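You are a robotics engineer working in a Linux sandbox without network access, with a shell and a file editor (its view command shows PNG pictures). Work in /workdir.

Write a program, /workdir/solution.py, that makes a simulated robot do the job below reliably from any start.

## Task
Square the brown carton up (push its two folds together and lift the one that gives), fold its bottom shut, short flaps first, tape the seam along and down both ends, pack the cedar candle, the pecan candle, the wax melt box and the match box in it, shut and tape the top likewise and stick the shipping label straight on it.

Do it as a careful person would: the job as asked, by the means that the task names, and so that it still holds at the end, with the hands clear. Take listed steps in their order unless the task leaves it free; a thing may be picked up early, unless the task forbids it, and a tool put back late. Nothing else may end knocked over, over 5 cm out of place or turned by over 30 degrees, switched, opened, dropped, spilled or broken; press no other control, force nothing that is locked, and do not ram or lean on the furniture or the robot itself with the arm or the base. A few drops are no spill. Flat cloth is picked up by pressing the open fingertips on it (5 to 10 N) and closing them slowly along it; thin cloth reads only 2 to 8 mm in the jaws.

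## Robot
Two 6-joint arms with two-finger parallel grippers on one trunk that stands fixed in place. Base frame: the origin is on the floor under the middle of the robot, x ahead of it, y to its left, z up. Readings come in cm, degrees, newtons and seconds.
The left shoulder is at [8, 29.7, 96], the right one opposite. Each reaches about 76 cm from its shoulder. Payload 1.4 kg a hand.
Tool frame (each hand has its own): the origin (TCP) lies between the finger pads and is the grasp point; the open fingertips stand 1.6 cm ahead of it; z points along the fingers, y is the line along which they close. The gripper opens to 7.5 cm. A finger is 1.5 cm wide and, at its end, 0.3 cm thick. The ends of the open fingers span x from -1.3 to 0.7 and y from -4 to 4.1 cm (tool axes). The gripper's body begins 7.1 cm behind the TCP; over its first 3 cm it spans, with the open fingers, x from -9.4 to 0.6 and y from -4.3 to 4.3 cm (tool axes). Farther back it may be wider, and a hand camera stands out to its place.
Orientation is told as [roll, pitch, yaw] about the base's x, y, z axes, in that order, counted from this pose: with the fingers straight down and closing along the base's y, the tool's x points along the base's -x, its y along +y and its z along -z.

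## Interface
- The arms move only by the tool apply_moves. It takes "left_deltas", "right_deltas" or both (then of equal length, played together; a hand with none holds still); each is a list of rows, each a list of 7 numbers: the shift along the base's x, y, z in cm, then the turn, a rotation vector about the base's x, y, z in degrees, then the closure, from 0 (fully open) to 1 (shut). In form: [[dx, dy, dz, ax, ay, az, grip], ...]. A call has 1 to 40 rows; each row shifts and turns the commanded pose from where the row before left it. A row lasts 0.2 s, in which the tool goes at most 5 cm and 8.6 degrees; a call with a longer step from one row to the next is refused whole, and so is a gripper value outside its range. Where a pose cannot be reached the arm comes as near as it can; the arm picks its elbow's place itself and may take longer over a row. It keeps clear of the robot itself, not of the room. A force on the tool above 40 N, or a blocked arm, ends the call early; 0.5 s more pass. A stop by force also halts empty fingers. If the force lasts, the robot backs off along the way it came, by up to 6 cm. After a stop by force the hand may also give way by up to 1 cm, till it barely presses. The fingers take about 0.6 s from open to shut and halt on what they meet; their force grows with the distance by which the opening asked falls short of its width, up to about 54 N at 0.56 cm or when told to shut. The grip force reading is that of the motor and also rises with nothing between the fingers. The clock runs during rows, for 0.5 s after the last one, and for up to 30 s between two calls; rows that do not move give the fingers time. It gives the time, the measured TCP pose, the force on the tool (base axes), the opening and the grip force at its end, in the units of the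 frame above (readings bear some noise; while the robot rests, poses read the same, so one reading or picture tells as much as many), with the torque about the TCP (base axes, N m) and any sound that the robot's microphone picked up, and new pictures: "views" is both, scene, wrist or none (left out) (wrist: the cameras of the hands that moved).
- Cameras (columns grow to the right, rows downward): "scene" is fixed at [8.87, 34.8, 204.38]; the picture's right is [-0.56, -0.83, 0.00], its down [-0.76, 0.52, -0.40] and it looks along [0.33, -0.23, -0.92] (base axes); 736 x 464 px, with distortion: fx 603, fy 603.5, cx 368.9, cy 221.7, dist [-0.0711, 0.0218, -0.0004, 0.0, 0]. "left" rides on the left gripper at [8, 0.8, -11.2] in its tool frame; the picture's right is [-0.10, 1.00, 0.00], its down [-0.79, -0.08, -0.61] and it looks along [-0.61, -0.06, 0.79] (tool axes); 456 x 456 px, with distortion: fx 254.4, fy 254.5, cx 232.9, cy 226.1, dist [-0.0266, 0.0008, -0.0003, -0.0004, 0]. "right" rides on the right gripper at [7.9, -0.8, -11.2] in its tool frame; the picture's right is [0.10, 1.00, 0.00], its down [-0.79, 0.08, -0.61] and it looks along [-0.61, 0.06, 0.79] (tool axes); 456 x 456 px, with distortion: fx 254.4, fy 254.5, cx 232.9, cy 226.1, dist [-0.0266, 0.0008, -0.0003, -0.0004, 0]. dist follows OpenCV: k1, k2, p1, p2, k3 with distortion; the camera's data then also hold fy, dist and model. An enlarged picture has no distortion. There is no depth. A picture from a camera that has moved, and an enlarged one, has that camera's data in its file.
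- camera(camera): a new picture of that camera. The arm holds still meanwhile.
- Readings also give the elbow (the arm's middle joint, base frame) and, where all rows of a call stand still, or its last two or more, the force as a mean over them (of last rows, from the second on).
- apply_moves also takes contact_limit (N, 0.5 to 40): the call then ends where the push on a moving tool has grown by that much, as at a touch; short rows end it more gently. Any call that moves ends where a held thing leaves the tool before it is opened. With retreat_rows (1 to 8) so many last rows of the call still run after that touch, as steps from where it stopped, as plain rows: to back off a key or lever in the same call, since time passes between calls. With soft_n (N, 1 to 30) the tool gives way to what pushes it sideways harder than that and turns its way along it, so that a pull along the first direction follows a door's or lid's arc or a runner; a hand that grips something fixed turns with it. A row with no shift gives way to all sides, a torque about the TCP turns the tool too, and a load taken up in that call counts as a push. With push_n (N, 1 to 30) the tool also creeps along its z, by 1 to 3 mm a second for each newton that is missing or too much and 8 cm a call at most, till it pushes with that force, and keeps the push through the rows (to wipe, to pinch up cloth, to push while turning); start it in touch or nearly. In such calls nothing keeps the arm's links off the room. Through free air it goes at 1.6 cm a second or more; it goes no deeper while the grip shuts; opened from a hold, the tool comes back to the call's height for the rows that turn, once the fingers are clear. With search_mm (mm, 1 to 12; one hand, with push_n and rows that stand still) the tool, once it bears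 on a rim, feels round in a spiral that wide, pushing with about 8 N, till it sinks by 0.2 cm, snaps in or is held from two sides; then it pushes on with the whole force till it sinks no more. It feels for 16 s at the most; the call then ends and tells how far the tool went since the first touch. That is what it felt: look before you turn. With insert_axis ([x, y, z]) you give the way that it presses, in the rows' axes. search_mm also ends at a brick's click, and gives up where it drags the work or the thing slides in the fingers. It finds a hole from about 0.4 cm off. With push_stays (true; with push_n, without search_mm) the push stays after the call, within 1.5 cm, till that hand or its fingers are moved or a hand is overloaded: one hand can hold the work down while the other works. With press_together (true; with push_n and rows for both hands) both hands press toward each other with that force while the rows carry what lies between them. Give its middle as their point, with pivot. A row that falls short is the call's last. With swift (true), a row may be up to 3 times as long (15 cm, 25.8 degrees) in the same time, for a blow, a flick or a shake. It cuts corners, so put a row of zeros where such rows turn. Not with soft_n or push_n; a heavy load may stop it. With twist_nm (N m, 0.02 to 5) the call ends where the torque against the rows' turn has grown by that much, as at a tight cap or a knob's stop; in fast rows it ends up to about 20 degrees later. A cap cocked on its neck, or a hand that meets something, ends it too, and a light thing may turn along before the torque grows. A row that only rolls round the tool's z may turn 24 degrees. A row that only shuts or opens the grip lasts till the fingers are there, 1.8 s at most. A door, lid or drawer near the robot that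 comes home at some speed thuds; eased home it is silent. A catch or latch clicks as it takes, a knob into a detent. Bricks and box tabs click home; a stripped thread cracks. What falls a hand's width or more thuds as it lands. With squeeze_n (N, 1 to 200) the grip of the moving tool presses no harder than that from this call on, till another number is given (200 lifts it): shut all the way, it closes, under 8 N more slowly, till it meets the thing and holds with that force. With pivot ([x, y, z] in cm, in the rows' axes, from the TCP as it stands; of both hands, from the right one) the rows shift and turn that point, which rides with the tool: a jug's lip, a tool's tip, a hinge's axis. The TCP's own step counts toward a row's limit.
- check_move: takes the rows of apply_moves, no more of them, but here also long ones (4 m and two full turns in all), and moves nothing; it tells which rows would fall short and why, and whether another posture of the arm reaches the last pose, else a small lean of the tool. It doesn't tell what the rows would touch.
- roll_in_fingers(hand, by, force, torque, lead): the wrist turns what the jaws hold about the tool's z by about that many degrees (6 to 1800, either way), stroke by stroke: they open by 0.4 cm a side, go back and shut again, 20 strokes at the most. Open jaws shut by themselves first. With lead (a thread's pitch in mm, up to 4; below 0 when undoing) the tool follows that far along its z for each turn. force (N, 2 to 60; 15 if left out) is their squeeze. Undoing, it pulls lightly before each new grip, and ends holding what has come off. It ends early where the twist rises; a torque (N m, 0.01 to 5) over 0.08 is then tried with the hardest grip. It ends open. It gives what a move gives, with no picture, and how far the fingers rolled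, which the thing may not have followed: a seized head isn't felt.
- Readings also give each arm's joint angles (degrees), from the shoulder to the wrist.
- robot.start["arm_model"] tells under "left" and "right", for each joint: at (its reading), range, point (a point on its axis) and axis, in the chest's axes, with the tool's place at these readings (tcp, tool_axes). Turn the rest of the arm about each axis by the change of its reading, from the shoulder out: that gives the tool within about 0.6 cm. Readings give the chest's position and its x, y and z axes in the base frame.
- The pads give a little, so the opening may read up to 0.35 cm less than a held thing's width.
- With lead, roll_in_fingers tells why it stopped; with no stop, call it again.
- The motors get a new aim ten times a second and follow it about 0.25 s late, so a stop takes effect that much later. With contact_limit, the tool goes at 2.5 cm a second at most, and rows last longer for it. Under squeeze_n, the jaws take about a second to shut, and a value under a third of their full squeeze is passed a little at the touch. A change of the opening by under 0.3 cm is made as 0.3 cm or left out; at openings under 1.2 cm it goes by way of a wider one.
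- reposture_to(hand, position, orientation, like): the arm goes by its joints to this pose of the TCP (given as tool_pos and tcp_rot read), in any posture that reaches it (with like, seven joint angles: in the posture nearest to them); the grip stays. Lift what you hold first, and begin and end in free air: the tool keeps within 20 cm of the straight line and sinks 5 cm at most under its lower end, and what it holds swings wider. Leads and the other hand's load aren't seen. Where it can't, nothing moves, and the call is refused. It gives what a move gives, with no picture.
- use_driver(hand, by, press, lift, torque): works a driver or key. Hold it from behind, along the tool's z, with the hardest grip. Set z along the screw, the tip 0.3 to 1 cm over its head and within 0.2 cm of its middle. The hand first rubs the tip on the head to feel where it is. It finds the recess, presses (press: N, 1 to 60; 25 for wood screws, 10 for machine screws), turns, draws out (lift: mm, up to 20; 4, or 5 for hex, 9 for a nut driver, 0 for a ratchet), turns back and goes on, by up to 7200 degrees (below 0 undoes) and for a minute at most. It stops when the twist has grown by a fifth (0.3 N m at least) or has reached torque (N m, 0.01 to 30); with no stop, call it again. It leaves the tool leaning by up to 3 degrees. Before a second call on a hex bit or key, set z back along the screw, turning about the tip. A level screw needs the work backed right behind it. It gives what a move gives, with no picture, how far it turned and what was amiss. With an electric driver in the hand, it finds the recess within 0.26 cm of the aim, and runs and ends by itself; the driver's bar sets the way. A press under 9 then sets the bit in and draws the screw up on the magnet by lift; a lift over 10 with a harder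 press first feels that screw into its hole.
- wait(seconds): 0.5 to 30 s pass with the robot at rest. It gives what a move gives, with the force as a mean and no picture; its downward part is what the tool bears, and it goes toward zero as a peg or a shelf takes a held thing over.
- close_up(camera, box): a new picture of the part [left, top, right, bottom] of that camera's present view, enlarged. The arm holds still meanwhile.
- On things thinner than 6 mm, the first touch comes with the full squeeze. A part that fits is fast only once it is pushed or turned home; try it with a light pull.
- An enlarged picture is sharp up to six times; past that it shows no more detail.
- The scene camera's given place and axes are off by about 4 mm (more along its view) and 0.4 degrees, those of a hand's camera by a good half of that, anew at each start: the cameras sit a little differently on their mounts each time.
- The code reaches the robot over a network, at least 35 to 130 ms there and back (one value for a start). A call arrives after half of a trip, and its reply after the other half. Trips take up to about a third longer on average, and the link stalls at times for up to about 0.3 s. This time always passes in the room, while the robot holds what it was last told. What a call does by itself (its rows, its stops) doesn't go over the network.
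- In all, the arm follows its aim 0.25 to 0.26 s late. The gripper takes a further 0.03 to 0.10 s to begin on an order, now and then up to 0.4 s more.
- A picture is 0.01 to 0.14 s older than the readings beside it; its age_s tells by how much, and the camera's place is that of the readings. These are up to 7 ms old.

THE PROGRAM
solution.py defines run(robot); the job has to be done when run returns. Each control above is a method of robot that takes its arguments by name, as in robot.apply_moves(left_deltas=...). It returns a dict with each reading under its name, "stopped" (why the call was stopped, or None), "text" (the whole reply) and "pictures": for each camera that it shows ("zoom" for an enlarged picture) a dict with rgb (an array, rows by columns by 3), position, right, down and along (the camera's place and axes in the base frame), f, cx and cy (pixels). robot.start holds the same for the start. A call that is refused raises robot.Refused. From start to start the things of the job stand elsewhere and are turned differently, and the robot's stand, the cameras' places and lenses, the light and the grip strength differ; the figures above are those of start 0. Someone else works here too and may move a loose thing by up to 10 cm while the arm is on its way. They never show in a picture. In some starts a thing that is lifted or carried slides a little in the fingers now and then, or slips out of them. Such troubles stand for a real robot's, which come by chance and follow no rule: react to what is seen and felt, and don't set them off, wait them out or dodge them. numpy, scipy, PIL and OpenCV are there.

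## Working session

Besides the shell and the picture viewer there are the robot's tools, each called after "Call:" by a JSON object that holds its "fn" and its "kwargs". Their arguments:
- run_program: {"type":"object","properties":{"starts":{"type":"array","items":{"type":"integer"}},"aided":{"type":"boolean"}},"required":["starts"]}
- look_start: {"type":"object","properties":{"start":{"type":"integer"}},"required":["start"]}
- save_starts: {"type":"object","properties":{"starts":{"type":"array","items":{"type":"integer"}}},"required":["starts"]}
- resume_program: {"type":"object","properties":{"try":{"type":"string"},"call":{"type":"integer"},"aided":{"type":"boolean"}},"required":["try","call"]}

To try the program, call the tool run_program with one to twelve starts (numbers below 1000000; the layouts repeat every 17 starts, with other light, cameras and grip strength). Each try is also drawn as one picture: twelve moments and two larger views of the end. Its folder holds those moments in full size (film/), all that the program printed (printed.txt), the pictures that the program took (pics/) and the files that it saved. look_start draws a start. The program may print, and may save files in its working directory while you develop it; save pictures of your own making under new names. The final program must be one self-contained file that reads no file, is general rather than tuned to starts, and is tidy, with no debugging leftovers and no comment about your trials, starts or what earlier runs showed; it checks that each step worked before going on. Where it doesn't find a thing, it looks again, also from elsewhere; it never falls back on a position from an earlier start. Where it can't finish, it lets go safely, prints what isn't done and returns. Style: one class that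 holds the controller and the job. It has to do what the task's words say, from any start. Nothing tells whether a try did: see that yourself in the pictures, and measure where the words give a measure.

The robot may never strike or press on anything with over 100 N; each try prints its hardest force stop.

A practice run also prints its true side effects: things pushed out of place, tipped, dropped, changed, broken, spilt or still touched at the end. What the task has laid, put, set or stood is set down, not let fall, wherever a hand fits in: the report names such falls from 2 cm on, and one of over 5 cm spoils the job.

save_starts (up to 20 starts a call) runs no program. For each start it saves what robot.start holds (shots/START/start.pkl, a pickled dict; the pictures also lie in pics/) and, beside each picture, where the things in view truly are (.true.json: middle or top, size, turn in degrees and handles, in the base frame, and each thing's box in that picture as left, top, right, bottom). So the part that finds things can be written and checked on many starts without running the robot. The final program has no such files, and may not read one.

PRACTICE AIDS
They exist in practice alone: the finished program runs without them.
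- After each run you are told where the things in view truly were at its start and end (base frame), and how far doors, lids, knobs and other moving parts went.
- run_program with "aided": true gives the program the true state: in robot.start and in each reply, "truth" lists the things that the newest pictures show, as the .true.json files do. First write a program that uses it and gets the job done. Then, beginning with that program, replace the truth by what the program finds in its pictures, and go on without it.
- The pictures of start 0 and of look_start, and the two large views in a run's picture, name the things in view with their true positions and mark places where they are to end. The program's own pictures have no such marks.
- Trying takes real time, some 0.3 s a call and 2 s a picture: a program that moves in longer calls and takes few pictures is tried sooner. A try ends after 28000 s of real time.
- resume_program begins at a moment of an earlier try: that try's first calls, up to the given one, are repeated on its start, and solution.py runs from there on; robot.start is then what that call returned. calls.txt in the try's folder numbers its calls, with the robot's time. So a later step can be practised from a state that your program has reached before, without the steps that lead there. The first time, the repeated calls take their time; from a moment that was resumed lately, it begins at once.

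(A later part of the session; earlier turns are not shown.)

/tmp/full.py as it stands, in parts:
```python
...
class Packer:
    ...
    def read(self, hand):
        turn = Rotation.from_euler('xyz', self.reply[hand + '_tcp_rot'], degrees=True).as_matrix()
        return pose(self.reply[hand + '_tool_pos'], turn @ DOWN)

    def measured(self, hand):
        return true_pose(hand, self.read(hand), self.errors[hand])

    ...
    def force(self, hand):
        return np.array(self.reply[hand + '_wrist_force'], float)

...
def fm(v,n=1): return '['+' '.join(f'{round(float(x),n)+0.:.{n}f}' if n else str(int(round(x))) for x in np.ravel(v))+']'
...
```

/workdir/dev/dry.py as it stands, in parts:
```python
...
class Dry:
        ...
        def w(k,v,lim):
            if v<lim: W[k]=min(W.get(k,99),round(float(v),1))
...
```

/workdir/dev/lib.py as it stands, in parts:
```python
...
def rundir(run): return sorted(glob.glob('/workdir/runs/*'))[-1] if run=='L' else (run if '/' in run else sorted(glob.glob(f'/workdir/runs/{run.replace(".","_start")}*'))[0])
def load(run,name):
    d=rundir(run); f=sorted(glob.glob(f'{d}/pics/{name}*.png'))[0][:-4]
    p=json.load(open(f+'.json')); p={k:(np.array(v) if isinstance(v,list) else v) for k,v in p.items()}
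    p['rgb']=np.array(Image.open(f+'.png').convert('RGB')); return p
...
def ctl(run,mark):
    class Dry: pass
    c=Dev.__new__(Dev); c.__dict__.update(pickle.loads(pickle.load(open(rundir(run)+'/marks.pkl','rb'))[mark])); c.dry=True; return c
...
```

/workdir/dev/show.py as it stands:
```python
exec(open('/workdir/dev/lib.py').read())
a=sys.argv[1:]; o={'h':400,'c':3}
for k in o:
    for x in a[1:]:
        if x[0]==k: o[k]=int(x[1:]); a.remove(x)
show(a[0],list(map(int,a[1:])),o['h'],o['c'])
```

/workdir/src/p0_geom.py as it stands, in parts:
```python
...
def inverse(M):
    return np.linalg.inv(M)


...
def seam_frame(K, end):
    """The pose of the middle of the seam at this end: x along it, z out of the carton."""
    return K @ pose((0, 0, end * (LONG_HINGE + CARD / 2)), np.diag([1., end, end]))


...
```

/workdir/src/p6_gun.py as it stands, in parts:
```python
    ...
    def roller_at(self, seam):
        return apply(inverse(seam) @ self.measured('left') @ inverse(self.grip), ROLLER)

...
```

```bash
cd /workdir && sed -n 95,230p src/p6_gun.py; cat dev/strips.py; for s in 120 126 127 132 133 134; do echo; echo == $s; sed -n '/@s10=/,/@s11=/p' runs/081_start$s/log.txt | grep -ao '#[0-9]* NOTE heard.*snap.*\|<tape[^>]*>\|<wall[^>]*>\|@e[0-9]=[0-9]*\|<: [^>]*>\|<hold[^>]*>' | sed 's/NOTE heard //' | tr '\n' ' '; done
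```

```text
            styles = [((along, 0), rot(Y, -lean) @ DOWN @ rot(Z, roll)) for along in (-5, -6.5) for lean in (30, 20, 40) for roll in (0, 180)]
        else:
            styles = [((along, -5.5), rot(Z, off) @ rot(Y, -lean) @ DOWN @ rot(Z, roll)) for along in (-3, -5, -7)
                      for lean in (40, 50, 58) for off in (30, 45, 60) for roll in (45, 90)]
        paths = np.array([[seam @ tip_pose(vec(*place, height), R) for height in (7.5 if astride else 3, 0)] for place, R in styles])
        room, balls = self.rooms('right', paths, 3 * astride, ['carton'], give=8)
        guns = [gun_on(seam, *point[:3]) @ WORK_GRIP for point in (ONTO_THE_TOP if astride else UP_THE_WALL) + DOWN_THE_WALL]
        for q in solve_joints('left', densified(guns, 4, 30))[0]:
            bare = arm_gap(balls[:, 1, -len(LINK_GUARD):], arm_balls('left', q, hand_balls('left', 2)))
            room = np.minimum(room, np.minimum(bare - 5.5, arm_gap(balls[:, 1], self.balls('left', q))))
        self.log_('hold', np.minimum(room, 2).argmax(), room.max())
        if room.max() < 0:
            raise RuntimeError('no room to hold the flaps down')
        return paths[np.minimum(room, 2).argmax()]

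    def hold_flaps(self, end, astride):
        """Presses the long flaps shut with the right hand, and the carton onto the table."""
        for _ in self.till_still():
            above, down = self.holding(seam_frame(self.carton, end), astride)
            self.travel('right', above, gap=7.5 * astride)
        above, down = self.holding(seam_frame(self.carton, end), astride)
        self.move('right', above, step=1)
        down = shifted(down, self.lag('right') * (.7, .7, 0))
        for height, gap, push in ((3, 7.5, 5), (1.5, 5, 14), (0, 3, 18)) if astride else ((0, 0, 4), (0, 0, 18)):
            self.move('right', loaded('right', shifted(down, height * Z), -push * Z), gap=gap, step=.6)
        self.place_carton(self.carton, {(wall, end): 90 for wall in LONG_WALLS})

    def taping_room(self, K, end):
        """How much room the left arm and the gun have on their way round the seam."""
        gun = np.vstack([hand_balls('left', HANDLE_WIDTH), moved_balls(inverse(WORK_GRIP), GUN_BALLS)])
        way = np.array([gun_on(seam_frame(K, end), *point[:3]) @ WORK_GRIP for point in UP_THE_WALL + DOWN_THE_WALL + CUT])
        q, margin = self.joints('left', way, 5)
        balls = arm_balls('left', q, gun)
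        return min(margin.min() / 5, *(box_gap(balls, box).min() for name, box in self.world.items() if not name.startswith(('carton', 'gun'))))

    def work_place(self, end):
        """Where the carton stands, with this end up, so that the hands can fold and tape it."""
        folds = {(wall, -1): 90 * (end > 0) for wall in WALLS}

        def room(K):
            pinching = [self.rooms(hand, [[self.pinch_pose(hand, K, pose(2 * end * Z), 32, swing, 2)] for swing in (0, 20, 40, 55)], 0,
                                   ('table', 'carton'), give=5)[0].max() for hand in SIDE]
            return (min(3, self.carton_room(K, folds), self.taping_room(K, end), *pinching)
                    - .04 * np.linalg.norm(K[:2, 3] - (45, 0)) - .06 * heading(K[:, 0]) + 2)
        return self.best([standing(pose((x, y, 0), rot(Z, yaw) @ np.diag([1., end, end])), folds) for x in range(39, 52, 2)
                          for y in range(-10, 11, 3) for yaw in (36, 41, 46)], room, 'work on the carton')

    def roller_at(self, seam):
        return apply(inverse(seam) @ self.measured('left') @ inverse(self.grip), ROLLER)

    def roll(self, seam, way):
        """Rolls on from the first point of the way, leading the soft arm by what it trails and easing off where it sticks."""
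        places = np.array([(along, 0, height) for along, height, *_ in way])
        push = unit(vec(way[0][3], 0, -way[0][4]))
        seam = seam @ pose(.7 * push * np.clip((self.roller_at(seam) - places[0]) @ push, -1.5, 1.5))
        lead, aside = .6, 0.
        for point, place, onward in zip(way[1:], places[1:], unit(np.diff(places, axis=0))):
            for share in (1, 1, .5, 0, -.7):
                at = self.roller_pose(seam @ pose(lead * onward + aside * Y), *point[:3], *share * vec(*point[3:]))
                self.move('left', at, step=.6, turn=3, hold=0)
                off = place - self.roller_at(seam)
                lead, aside = np.clip(lead + .7 * off @ onward, .3, 3), np.clip(aside + .5 * off[1], -1.5, 1.5)
                if off @ onward < .5:
                    break
            self.log_('', [], [share, off[1]]) if share < 1 or abs(off[1]) > 1 else None

    def lay_strip(self, end, whole):
        """Rolls a strip of tape to the far end of the seam and down the wall, from the near wall or from the middle, and cuts it.

        False if it was heard to snap on the way.
        """
        away, near, touch, *way = (UP_THE_WALL if whole else ONTO_THE_TOP) + DOWN_THE_WALL
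        self.hold_flaps(end, not whole)
        self.look_at_carton()
        if self.taping_room(self.carton, end) < -1:
            raise RuntimeError('the carton has moved out of the gun\'s reach')
        seam = seam_frame(self.carton, end)
        self.travel('left', self.roller_pose(seam, *away))
        self.see_grip()
        self.move('left', self.roller_pose(seam, *near), step=1)
        self.rep('near', seam)
        self.move('left', self.roller_pose(seam, *touch), self.roller_pose(seam, *way[0]), step=.5, hold=3)
        self.rep('touch', seam)
        self.heard = ''
        self.roll(seam, way)
        unbroken = 'snap' not in self.heard
        for point in CUT:
            self.move('left', self.roller_pose(seam, *point), step=.5, turn=3, hold=0)
            self.rep(fm(point[:3], 0), seam)
        self.move('right', self.measured('right'), shifted(self.measured('right'), 3 * Z), step=.7)
        self.note_('let go', hs=['right'])
        return unbroken

    def tape_lies(self, end, whole):
        """Whether pictures show tape along the far half of the seam, or along all of it and down the near wall."""
        self.park('right', self.carton[:3, 3])
        self.carton_moved()
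        seam, xs = seam_frame(self.carton, end), np.arange(-10 if whole else 5, 10, .5)
        picture = self.picture('scene', box_corners(seam, (14, 10, 1)))
        if shown(picture, grid(seam, xs, vec(-1, 1))).mean() < .7:
            self.look_over('right', seam[:3, 3], 24)
            picture = self.picture('right')
        share = tape_share(picture, seam, xs)
        self.log_('tape', [], share)
        if not whole or share < .8:
            return share > .8
        wall = seam @ pose((-LENGTH / 2 - CARD, 0, 0)) @ spun(-90, 1)
        poses = np.concatenate([self.lookouts('right', wall[:3, 3], distance, .3)[0] for distance in (22, 25, 28, 31)])
        self.travel('right', poses[np.argmin(poses[:, :3, :3] @ SIGHT @ wall[:3, 2])])
        share = tape_share(self.picture('right'), wall, np.arange(-3.5, -.9, .5))
        self.log_('wall', [], share)
        return share > .8

    def tape_shut(self, end):
        """Tacks the long flaps down with a short strip, and lays one along the whole seam and down both walls."""
        for whole in (False, False, True, True):
            if (end, whole) in self.strips:
                continue
            if whole and (end, False) not in self.strips:
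                break
            if not self.held:
                self.stand_carton(self.work_place(end))
                self.park('right', self.carton[:3, 3])
                self.fetch_gun(WORK_GRIP, CARRY_GRIP)
            if (self.lay_strip(end, whole) or self.setbacks > 1) and self.tape_lies(end, whole):
                self.strips.add((end, whole))
        if (end, True) not in self.strips:
            raise RuntimeError('the tape does not lie on the seam')
        if self.held:
            self.lay_gun(self.gun)

    def put_gun_back(self):
        if self.gun_home is not None and ('gun head' not in self.world or steps_between(self.gun, self.gun_home, 2.5, 12) > 1):
            self.fetch_gun(*sorted((WORK_GRIP, CARRY_GRIP), key=lambda grip: -self.gun_room(self.gun_home, grip)))
            self.lay_gun(self.gun_home)
        self.clear_hands()
exec(open('/workdir/dev/lib.py').read())
for d in sorted(glob.glob(f'/workdir/runs/{sys.argv[1]}_*')):
    c=ctl(d,'s2'); R=pickle.load(open(d+'/replies.pkl','rb')); st=None; o=[]; on=False
    for i,r in enumerate(R):
        if 'st' in r: st=r['st']; continue
        if st is None or st['K'] is None or 'left_tool_pos' not in r or not 1.5<r['left_finger_gap']<2.6: continue
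        nx=next((x for x in R[i:] if 'st' in x),None)
        if nx is None or nx['st']['grip'] is None: continue
        c.grip=nx['st']['grip']; c.reply=r; S=seam_frame(st['K'],np.sign(st['K'][2,2])); p=c.roller_at(S)
        if abs(p[1])<2.5 and -12.5<p[0]<-10 and -2<p[2]<2: on=True
        if on:
            if p[2]>0: o.append(f"{fm(p)[1:-1]} F{c.force('left')[2]:.0f}{'r'*r.get('heard','').count('rip')}{'S'*r.get('heard','').count('snap')}|")
            if p[0]>2: print(d[-3:],*o); o=[]; on=False

== 120
<hold: [4] 4.0> <hold: [4] 4.0> <: [] 0.5 0.0> #610 rip, snap, rip #612 snap <hold: [4] 3.9> <hold: [4] 3.9> <: [] 0.5 0.1> #638 rip, snap, rip #640 snap @e2=644 <hold: [4] 4.0> <hold: [4] 4.0> <: [] 0.5 0.1> #685 rip, snap, rip #687 snap <hold: [4] 3.9> <hold: [4] 3.9> <: [] 0.5 0.0> #713 rip, snap, rip #715 snap @e3=719 <hold: [4] 4.0> <hold: [4] 4.0> <: [] 0.5 0.1> #760 rip, snap, rip #762 snap <tape: [] 1.0> <hold: [8] 2.4> <hold: [8] 2.4> <: [] 0.5 0.0> #801 snap, rip #803 snap <tape: [] 1.0> <wall: [] 1.0> 
== 126
<hold: [4] 4.0> <hold: [4] 4.0> <: [] 0.5 0.0> #608 rip, snap, rip #609 rip, snap, rip #610 snap <hold: [4] 3.7> <hold: [4] 3.7> <: [] 0.5 0.1> #634 rip, snap, rip #635 rip, snap, rip #636 snap @e1=640 <hold: [4] 4.0> <hold: [4] 4.0> <: [] 0.5 0.3> #677 rip, snap, rip #678 rip, snap, rip #679 snap <hold: [4] 3.9> <hold: [4] 3.9> <: [] 0.5 0.1> #703 rip, snap, rip #704 rip, snap, rip #705 snap @e2=709 <hold: [4] 4.0> <hold: [4] 4.0> <: [] 0.5 0.2> #746 rip, snap, rip #747 rip, snap, rip #748 snap <tape: [] 1.0> <hold: [26] 2.7> <hold: [26] 2.7> #769 snap, rip <: [] 0.5 0.0> <: [] 0.5 0.0> #789 snap, rip #790 snap, rip, snap <tape: [] 1.0> <wall: [] 1.0> 
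== 127
<hold: [4] 4.0> <hold: [4] 4.0> <: [] 0.5 0.3> #577 rip, snap, rip #579 snap <hold: [4] 3.9> <hold: [4] 3.9> <: [] 0.5 0.3> #606 rip, snap, rip #608 snap @e1=612 <hold the carton: [0] 0.5> <hold: [4] 4.0> <hold: [4] 4.0> <: [] 0.5 0.1> #674 rip, snap, rip #676 snap <hold: [4] 3.9> <hold: [4] 3.9> <: [] 0.5 0.1> #704 rip, snap, rip #706 snap @e2=710 <hold: [4] 4.0> <hold: [4] 4.0> <: [] 0.5 0.3> #753 rip, snap, rip #755 snap <tape: [] 1.0> <hold: [26] 2.3> <hold: [26] 2.3> #780 snap, rip <: [] 0.5 0.2> #799 rip, snap, rip #801 snap, rip, snap <tape: [] 1.0> <wall: [] 1.0> 
== 132
<hold: [4] 4.0> <hold: [4] 4.0> <: [] 0.5 0.1> #638 snap, rip #639 rip, snap, rip #640 snap <hold: [4] 3.9> <hold: [4] 3.9> <: [] -0.7 0.8> #669 snap, rip, snap, rip #670 snap <tape: [] 1.0> <hold: [8] 2.6> <hold: [8] 2.6> <: [] 0.5 -0.2> <: [] 0.5 0.0> <: [] 0.5 0.3> #712 rip, snap, rip #713 rip, snap, rip #714 snap <hold: [8] 2.7> <hold: [8] 2.7> <: [] 0.5 0.2> #751 snap, rip, snap, rip #752 snap <tape: [] 1.0> <wall: [] 1.0> 
== 133
<hold: [4] 2.8> <hold: [4] 2.8> <: [] 0.5 0.1> #643 rip, snap, rip #645 snap <hold: [4] 2.4> <hold: [4] 2.9> <: [] 0.5 0.0> #672 snap, rip, rip #673 snap <tape: [] 1.0> <hold: [8] 2.4> <hold: [8] 2.4> #694 snap, rip <: [] 0.5 0.1> #713 snap, rip #714 snap <hold: [50] 1.9> <hold: [50] 1.9> <: [] 0.5 0.0> #751 rip, snap, rip #753 snap @e2=757 <hold the carton: [0] 0.5> <hold: [8] 2.4> <hold: [8] 2.4> #808 snap, rip <: [] 0.5 -0.1> #828 snap, rip #829 snap <hold: [50] 2.0> <hold: [50] 2.0> <: [] 0.5 0.0> #867 snap, rip #868 snap, rip, snap <tape: [] 1.0> <wall: [] 1.0> 
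== 134
<hold: [4] 4.0> <hold: [4] 4.0> <: [] 0.5 0.0> #614 rip, snap, rip #616 snap <hold: [4] 4.0> <hold: [4] 4.0> <: [] 0.5 0.2> #642 snap, rip #643 snap <tape: [] 1.0> <hold: [8] 2.4> <hold: [8] 2.4> #664 snap, rip <: [] 0.5 0.0> #682 rip, snap, rip #684 snap <hold: [32] 2.0> <hold: [32] 2.0> @e1=699 <hold the carton: [0] 0.5> <hold: [8] 2.4> <hold: [8] 2.4> #749 snap, rip <: [] 0.5 0.2> #768 snap, rip #769 snap <hold: [8] 2.2> <hold: [8] 2.2> #787 snap, rip <: [] 0.5 0.0> #805 snap, rip #807 snap @e2=811 <hold: [8] 2.4> <hold: [8] 2.4> #844 snap, rip <: [] 0.5 0.1> #862 snap, rip, rip #863 snap <tape: [] 1.0> <wall: [] 1.0> 
```

```bash
cd /workdir && cat > dev/strips2.py <<'E'
exec(open('/workdir/dev/lib.py').read())
d=rundir(sys.argv[1]); a,b=int(sys.argv[2]),int(sys.argv[3])
c=ctl(d,'s2'); R=pickle.load(open(d+'/replies.pkl','rb')); st=None; o=[]
for i,r in enumerate(R):
    if 'st' in r: st=r['st']; continue
    if not a<=r['n']<=b or st is None or st['K'] is None or 'left_tool_pos' not in r or not 1.5<r['left_finger_gap']<2.6: continue
    nx=next((x for x in R[i:] if 'st' in x),None)
    c.grip=nx['st']['grip']; c.reply=r; S=seam_frame(st['K'],np.sign(st['K'][2,2])); p=c.roller_at(S); T=inverse(S)@c.measured('left')@inverse(c.grip)
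    if abs(p[1])<2.5 and p[2]<3 and abs(p[0])<19: o.append(f"{r['n']} {fm(p)[1:-1]} l{np.degrees(np.arctan2(T[0,0],-T[2,0])):.0f} F{fm((S[:3,:3].T@c.force('left'))[::2],0)[1:-1]} {''.join(w[0] for w in r.get('heard','').replace('snap','S').split())}|")
print(*o)
E
python3 dev/strips2.py 081.126 200 300; echo; python3 dev/strips2.py 081.126 730 795; grep -n "^def gun_on" -A12 src/p0_geom.py; sed -n 1,94p src/p6_gun.py | grep -n "def roller_pose" -A8; python3 dev/show.py 081.126 612 640 752 797 799 h420 c3
```

```text
234 3.9 0.3 0.6 l-38 F0 0 r| 235 6.1 0.4 0.6 l-45 F-3 2 rr| 236 9.9 0.0 0.6 l-49 F-3 0 r| 237 12.5 -0.1 -0.6 l-51 F-4 -5 | 238 11.5 0.0 0.3 l-53 F-1 -3 | 239 11.8 -0.2 0.1 l-52 F0 -1 | 240 12.5 -0.1 -0.8 l-52 F-2 -3 | 241 12.0 0.2 -3.2 l-52 F5 -3 r| 242 11.9 0.1 -5.6 l-52 F7 -2 r| 243 11.8 0.3 -5.4 l-44 F9 -4 | 244 12.0 0.2 -5.1 l-33 F10 -4 S| 245 12.4 0.2 -4.9 l-22 F11 -4 | 246 16.0 -0.2 -4.1 l-15 F-2 -5 | 247 18.4 -0.4 -1.0 l-9 F-1 -6 | 248 18.4 -0.4 -1.0 l-9 F-1 -6 | 249 18.4 -0.4 -1.0 l-9 F-1 -6 | 250 18.4 -0.4 -1.0 l-9 F-1 -5 | 253 18.4 -0.3 -1.0 l-9 F-1 -5 | 254 18.4 -0.3 -1.0 l-9 F-1 -6 | 256 18.4 -0.3 -1.0 l-9 F-1 -5 | 257 18.4 -0.3 -1.0 l-9 F-1 -5 | 258 18.4 -0.3 -1.0 l-9 F-1 -6 | 260 -15.4 -0.5 -5.7 l-0 F0 -4 | 261 -15.3 -0.5 -5.5 l-1 F-1 -4 | 263 -13.5 0.0 -5.9 l3 F1 -5 | 264 -11.0 0.0 -5.5 l7 F-5 -4 | 265 -10.8 0.0 -3.2 l7 F-6 -7 r| 266 -10.9 -0.1 -0.8 l7 F-4 -6 r| 267 -10.1 -0.4 0.8 l7 F0 -4 | 268 -8.7 -0.6 1.4 l5 F-1 -5 | 269 -7.9 0.4 0.9 l-1 F-1 2 r| 270 -6.9 0.9 0.7 l-10 F-1 2 r| 271 -6.6 0.7 0.7 l-11 F-2 4 | 272 -5.8 0.4 0.9 l-10 F-1 0 r| 273 -4.6 0.3 0.7 l-18 F-2 3 | 274 -0.7 0.5 0.6 l-33 F-2 2 rr| 275 4.3 0.0 0.5 l-41 F-6 0 rr| 276 7.4 -0.5 0.5 l-45 F-4 1 r| 277 11.0 -0.7 0.6 l-49 F-4 -1 r| 278 13.6 -0.7 -0.3 l-49 F-6 -5 | 279 12.0 0.0 0.1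 l-54 F-2 -4 | 280 12.1 0.1 0.1 l-53 F0 -3 | 281 12.5 0.0 -0.1 l-53 F-1 -3 | 282 12.4 0.1 -3.0 l-53 F9 -3 r| 283 12.3 0.1 -4.9 l-53 F4 -3 r| 284 12.3 0.1 -5.3 l-53 F5 -3 | 285 11.6 0.7 -5.6 l-44 F9 -4 S| 286 11.7 0.9 -5.3 l-34 F13 -3 | 287 12.3 0.8 -5.0 l-22 F11 0 | 288 15.8 -0.1 -4.3 l-15 F-3 -5 | 289 18.4 -0.4 -0.3 l-9 F-1 -4 | 290 18.4 -0.4 -0.3 l-9 F-2 -6 | 291 18.4 -0.4 -0.3 l-9 F-2 -5 | 292 18.4 -0.4 -0.3 l-9 F-2 -6 |

738 3.8 0.4 0.5 l-39 F1 2 r| 739 6.0 0.4 0.5 l-45 F-3 1 rr| 740 10.1 -0.1 0.5 l-49 F-4 -1 r| 741 12.4 -0.2 -0.3 l-51 F-4 -5 | 742 11.4 -0.1 0.3 l-53 F-2 -2 | 743 11.7 -0.1 0.0 l-53 F-3 -1 | 744 12.5 -0.2 -1.0 l-52 F0 -3 | 745 11.9 0.1 -2.6 l-52 F4 -3 r| 746 11.9 0.2 -6.2 l-52 F3 -1 rSr| 747 11.8 0.5 -5.5 l-44 F10 -6 rSr| 748 11.9 0.4 -5.1 l-33 F13 -6 S| 749 12.4 0.3 -4.9 l-22 F10 -2 | 750 15.9 -0.4 -4.1 l-15 F-3 -4 | 751 18.1 -0.4 -1.4 l-10 F0 -6 | 752 18.1 -0.4 -1.4 l-10 F0 -5 | 753 18.1 -0.4 -1.4 l-10 F0 -6 | 754 18.1 -0.4 -1.4 l-10 F-1 -5 | 757 18.1 -0.4 -1.4 l-10 F0 -6 | 758 18.1 -0.4 -1.4 l-10 F-1 -5 | 760 18.1 -0.4 -1.4 l-10 F0 -6 | 761 18.1 -0.4 -1.4 l-10 F0 -5 | 762 18.1 -0.4 -1.4 l-10 F0 -6 | 764 -15.7 -1.5 -4.6 l-1 F0 -4 | 765 -15.2 -0.7 -5.6 l-1 F-1 -4 | 767 -13.5 -0.2 -6.0 l3 F0 -7 | 768 -11.1 -0.2 -5.6 l7 F-5 -3 r| 769 -10.9 -0.1 -3.1 l7 F-7 -7 Sr| 770 -11.0 -0.1 -0.9 l6 F-4 -6 r| 771 -10.2 -0.4 0.9 l7 F-1 -5 | 772 -8.8 -0.5 1.6 l4 F-1 -5 | 773 -8.0 0.3 1.0 l-1 F0 3 r| 774 -6.7 1.0 0.8 l-10 F-2 3 r| 775 -6.6 0.8 0.8 l-11 F-2 5 | 776 -5.2 0.7 0.7 l-20 F-1 3 r| 777 -4.8 0.5 0.7 l-20 F-1 4 | 778 -3.7 0.0 0.9 l-19 F-2 -1 r| 779 0.0 0.0 0.6 l-33 F-3 4 rr| 780 4.0 -0.2 0.6 l-41 F-3 2 r| 781 7.4 -0.6 0.6 l-45 F-3 0 r| 782 11.2 -0.8 0.6 l-48 F-5 -1 r| 783 13.4 -0.7 -0.1 l-50 F0 -3 | 784 11.8 -0.1 0.9 l-53 F2 -3 | 785 12.1 0.1 0.1 l-53 F-3 -3 | 786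 13.0 0.0 -0.7 l-53 F-7 -4 | 787 12.4 0.0 -2.5 l-52 F7 -3 r| 788 12.4 0.0 -5.0 l-53 F4 -2 r| 789 12.2 0.2 -5.4 l-43 F12 -6 Sr| 790 12.3 0.2 -5.1 l-33 F11 -6 SrS| 791 12.8 0.2 -4.7 l-21 F10 -3 | 792 16.0 -0.4 -4.0 l-15 F-3 -4 | 793 18.2 -0.4 -1.5 l-10 F0 -6 | 794 18.1 -0.4 -1.5 l-10 F0 -6 | 795 18.1 -0.4 -1.5 l-10 F0 -6 |
501:def gun_on(seam, along, height, lean):
502-    """The gun's pose with its roller at this place over the seam, the handle leaning back by so many degrees."""
503-    R = np.column_stack([vec(sin(lean), 0, -cos(lean)), vec(-cos(lean), 0, -sin(lean)), Y])
504-    return seam @ pose(vec(along, 0, height) - R @ ROLLER, R)
505-
506-
507-def moved_balls(M, balls):
508-    return np.c_[apply(M, balls[:, :3]), balls[:, 3]]
509-
510-
511-def label_grip(roll, turn, slid=(0, 0, 0)):
512-    """The tool's pose in the frame of the label's pinched end. Slid: how far it has shifted along and across, and turned."""
513-    return pose((*slid[:2], 0)) @ spun(turn + slid[2]) @ tip_pose(np.zeros(3), axes(X, roll * Y))
87:    def roller_pose(self, seam, along, height, lean, forward=0., down=0.):
88-        """The left hand's command that has the gun's roller at this place by the seam, pushing along it and down."""
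89-        H = gun_on(seam, along, height, lean)
90-        return loaded('left', H @ self.grip, forward * seam[:3, 0] - down * Z, apply(H, ROLLER))
91-
92-    def holding(self, seam, astride):
93-        """The right hand's poses above the flaps and pressing on them, astride the seam or beside it, clear of the gun."""
94-        if astride:
```

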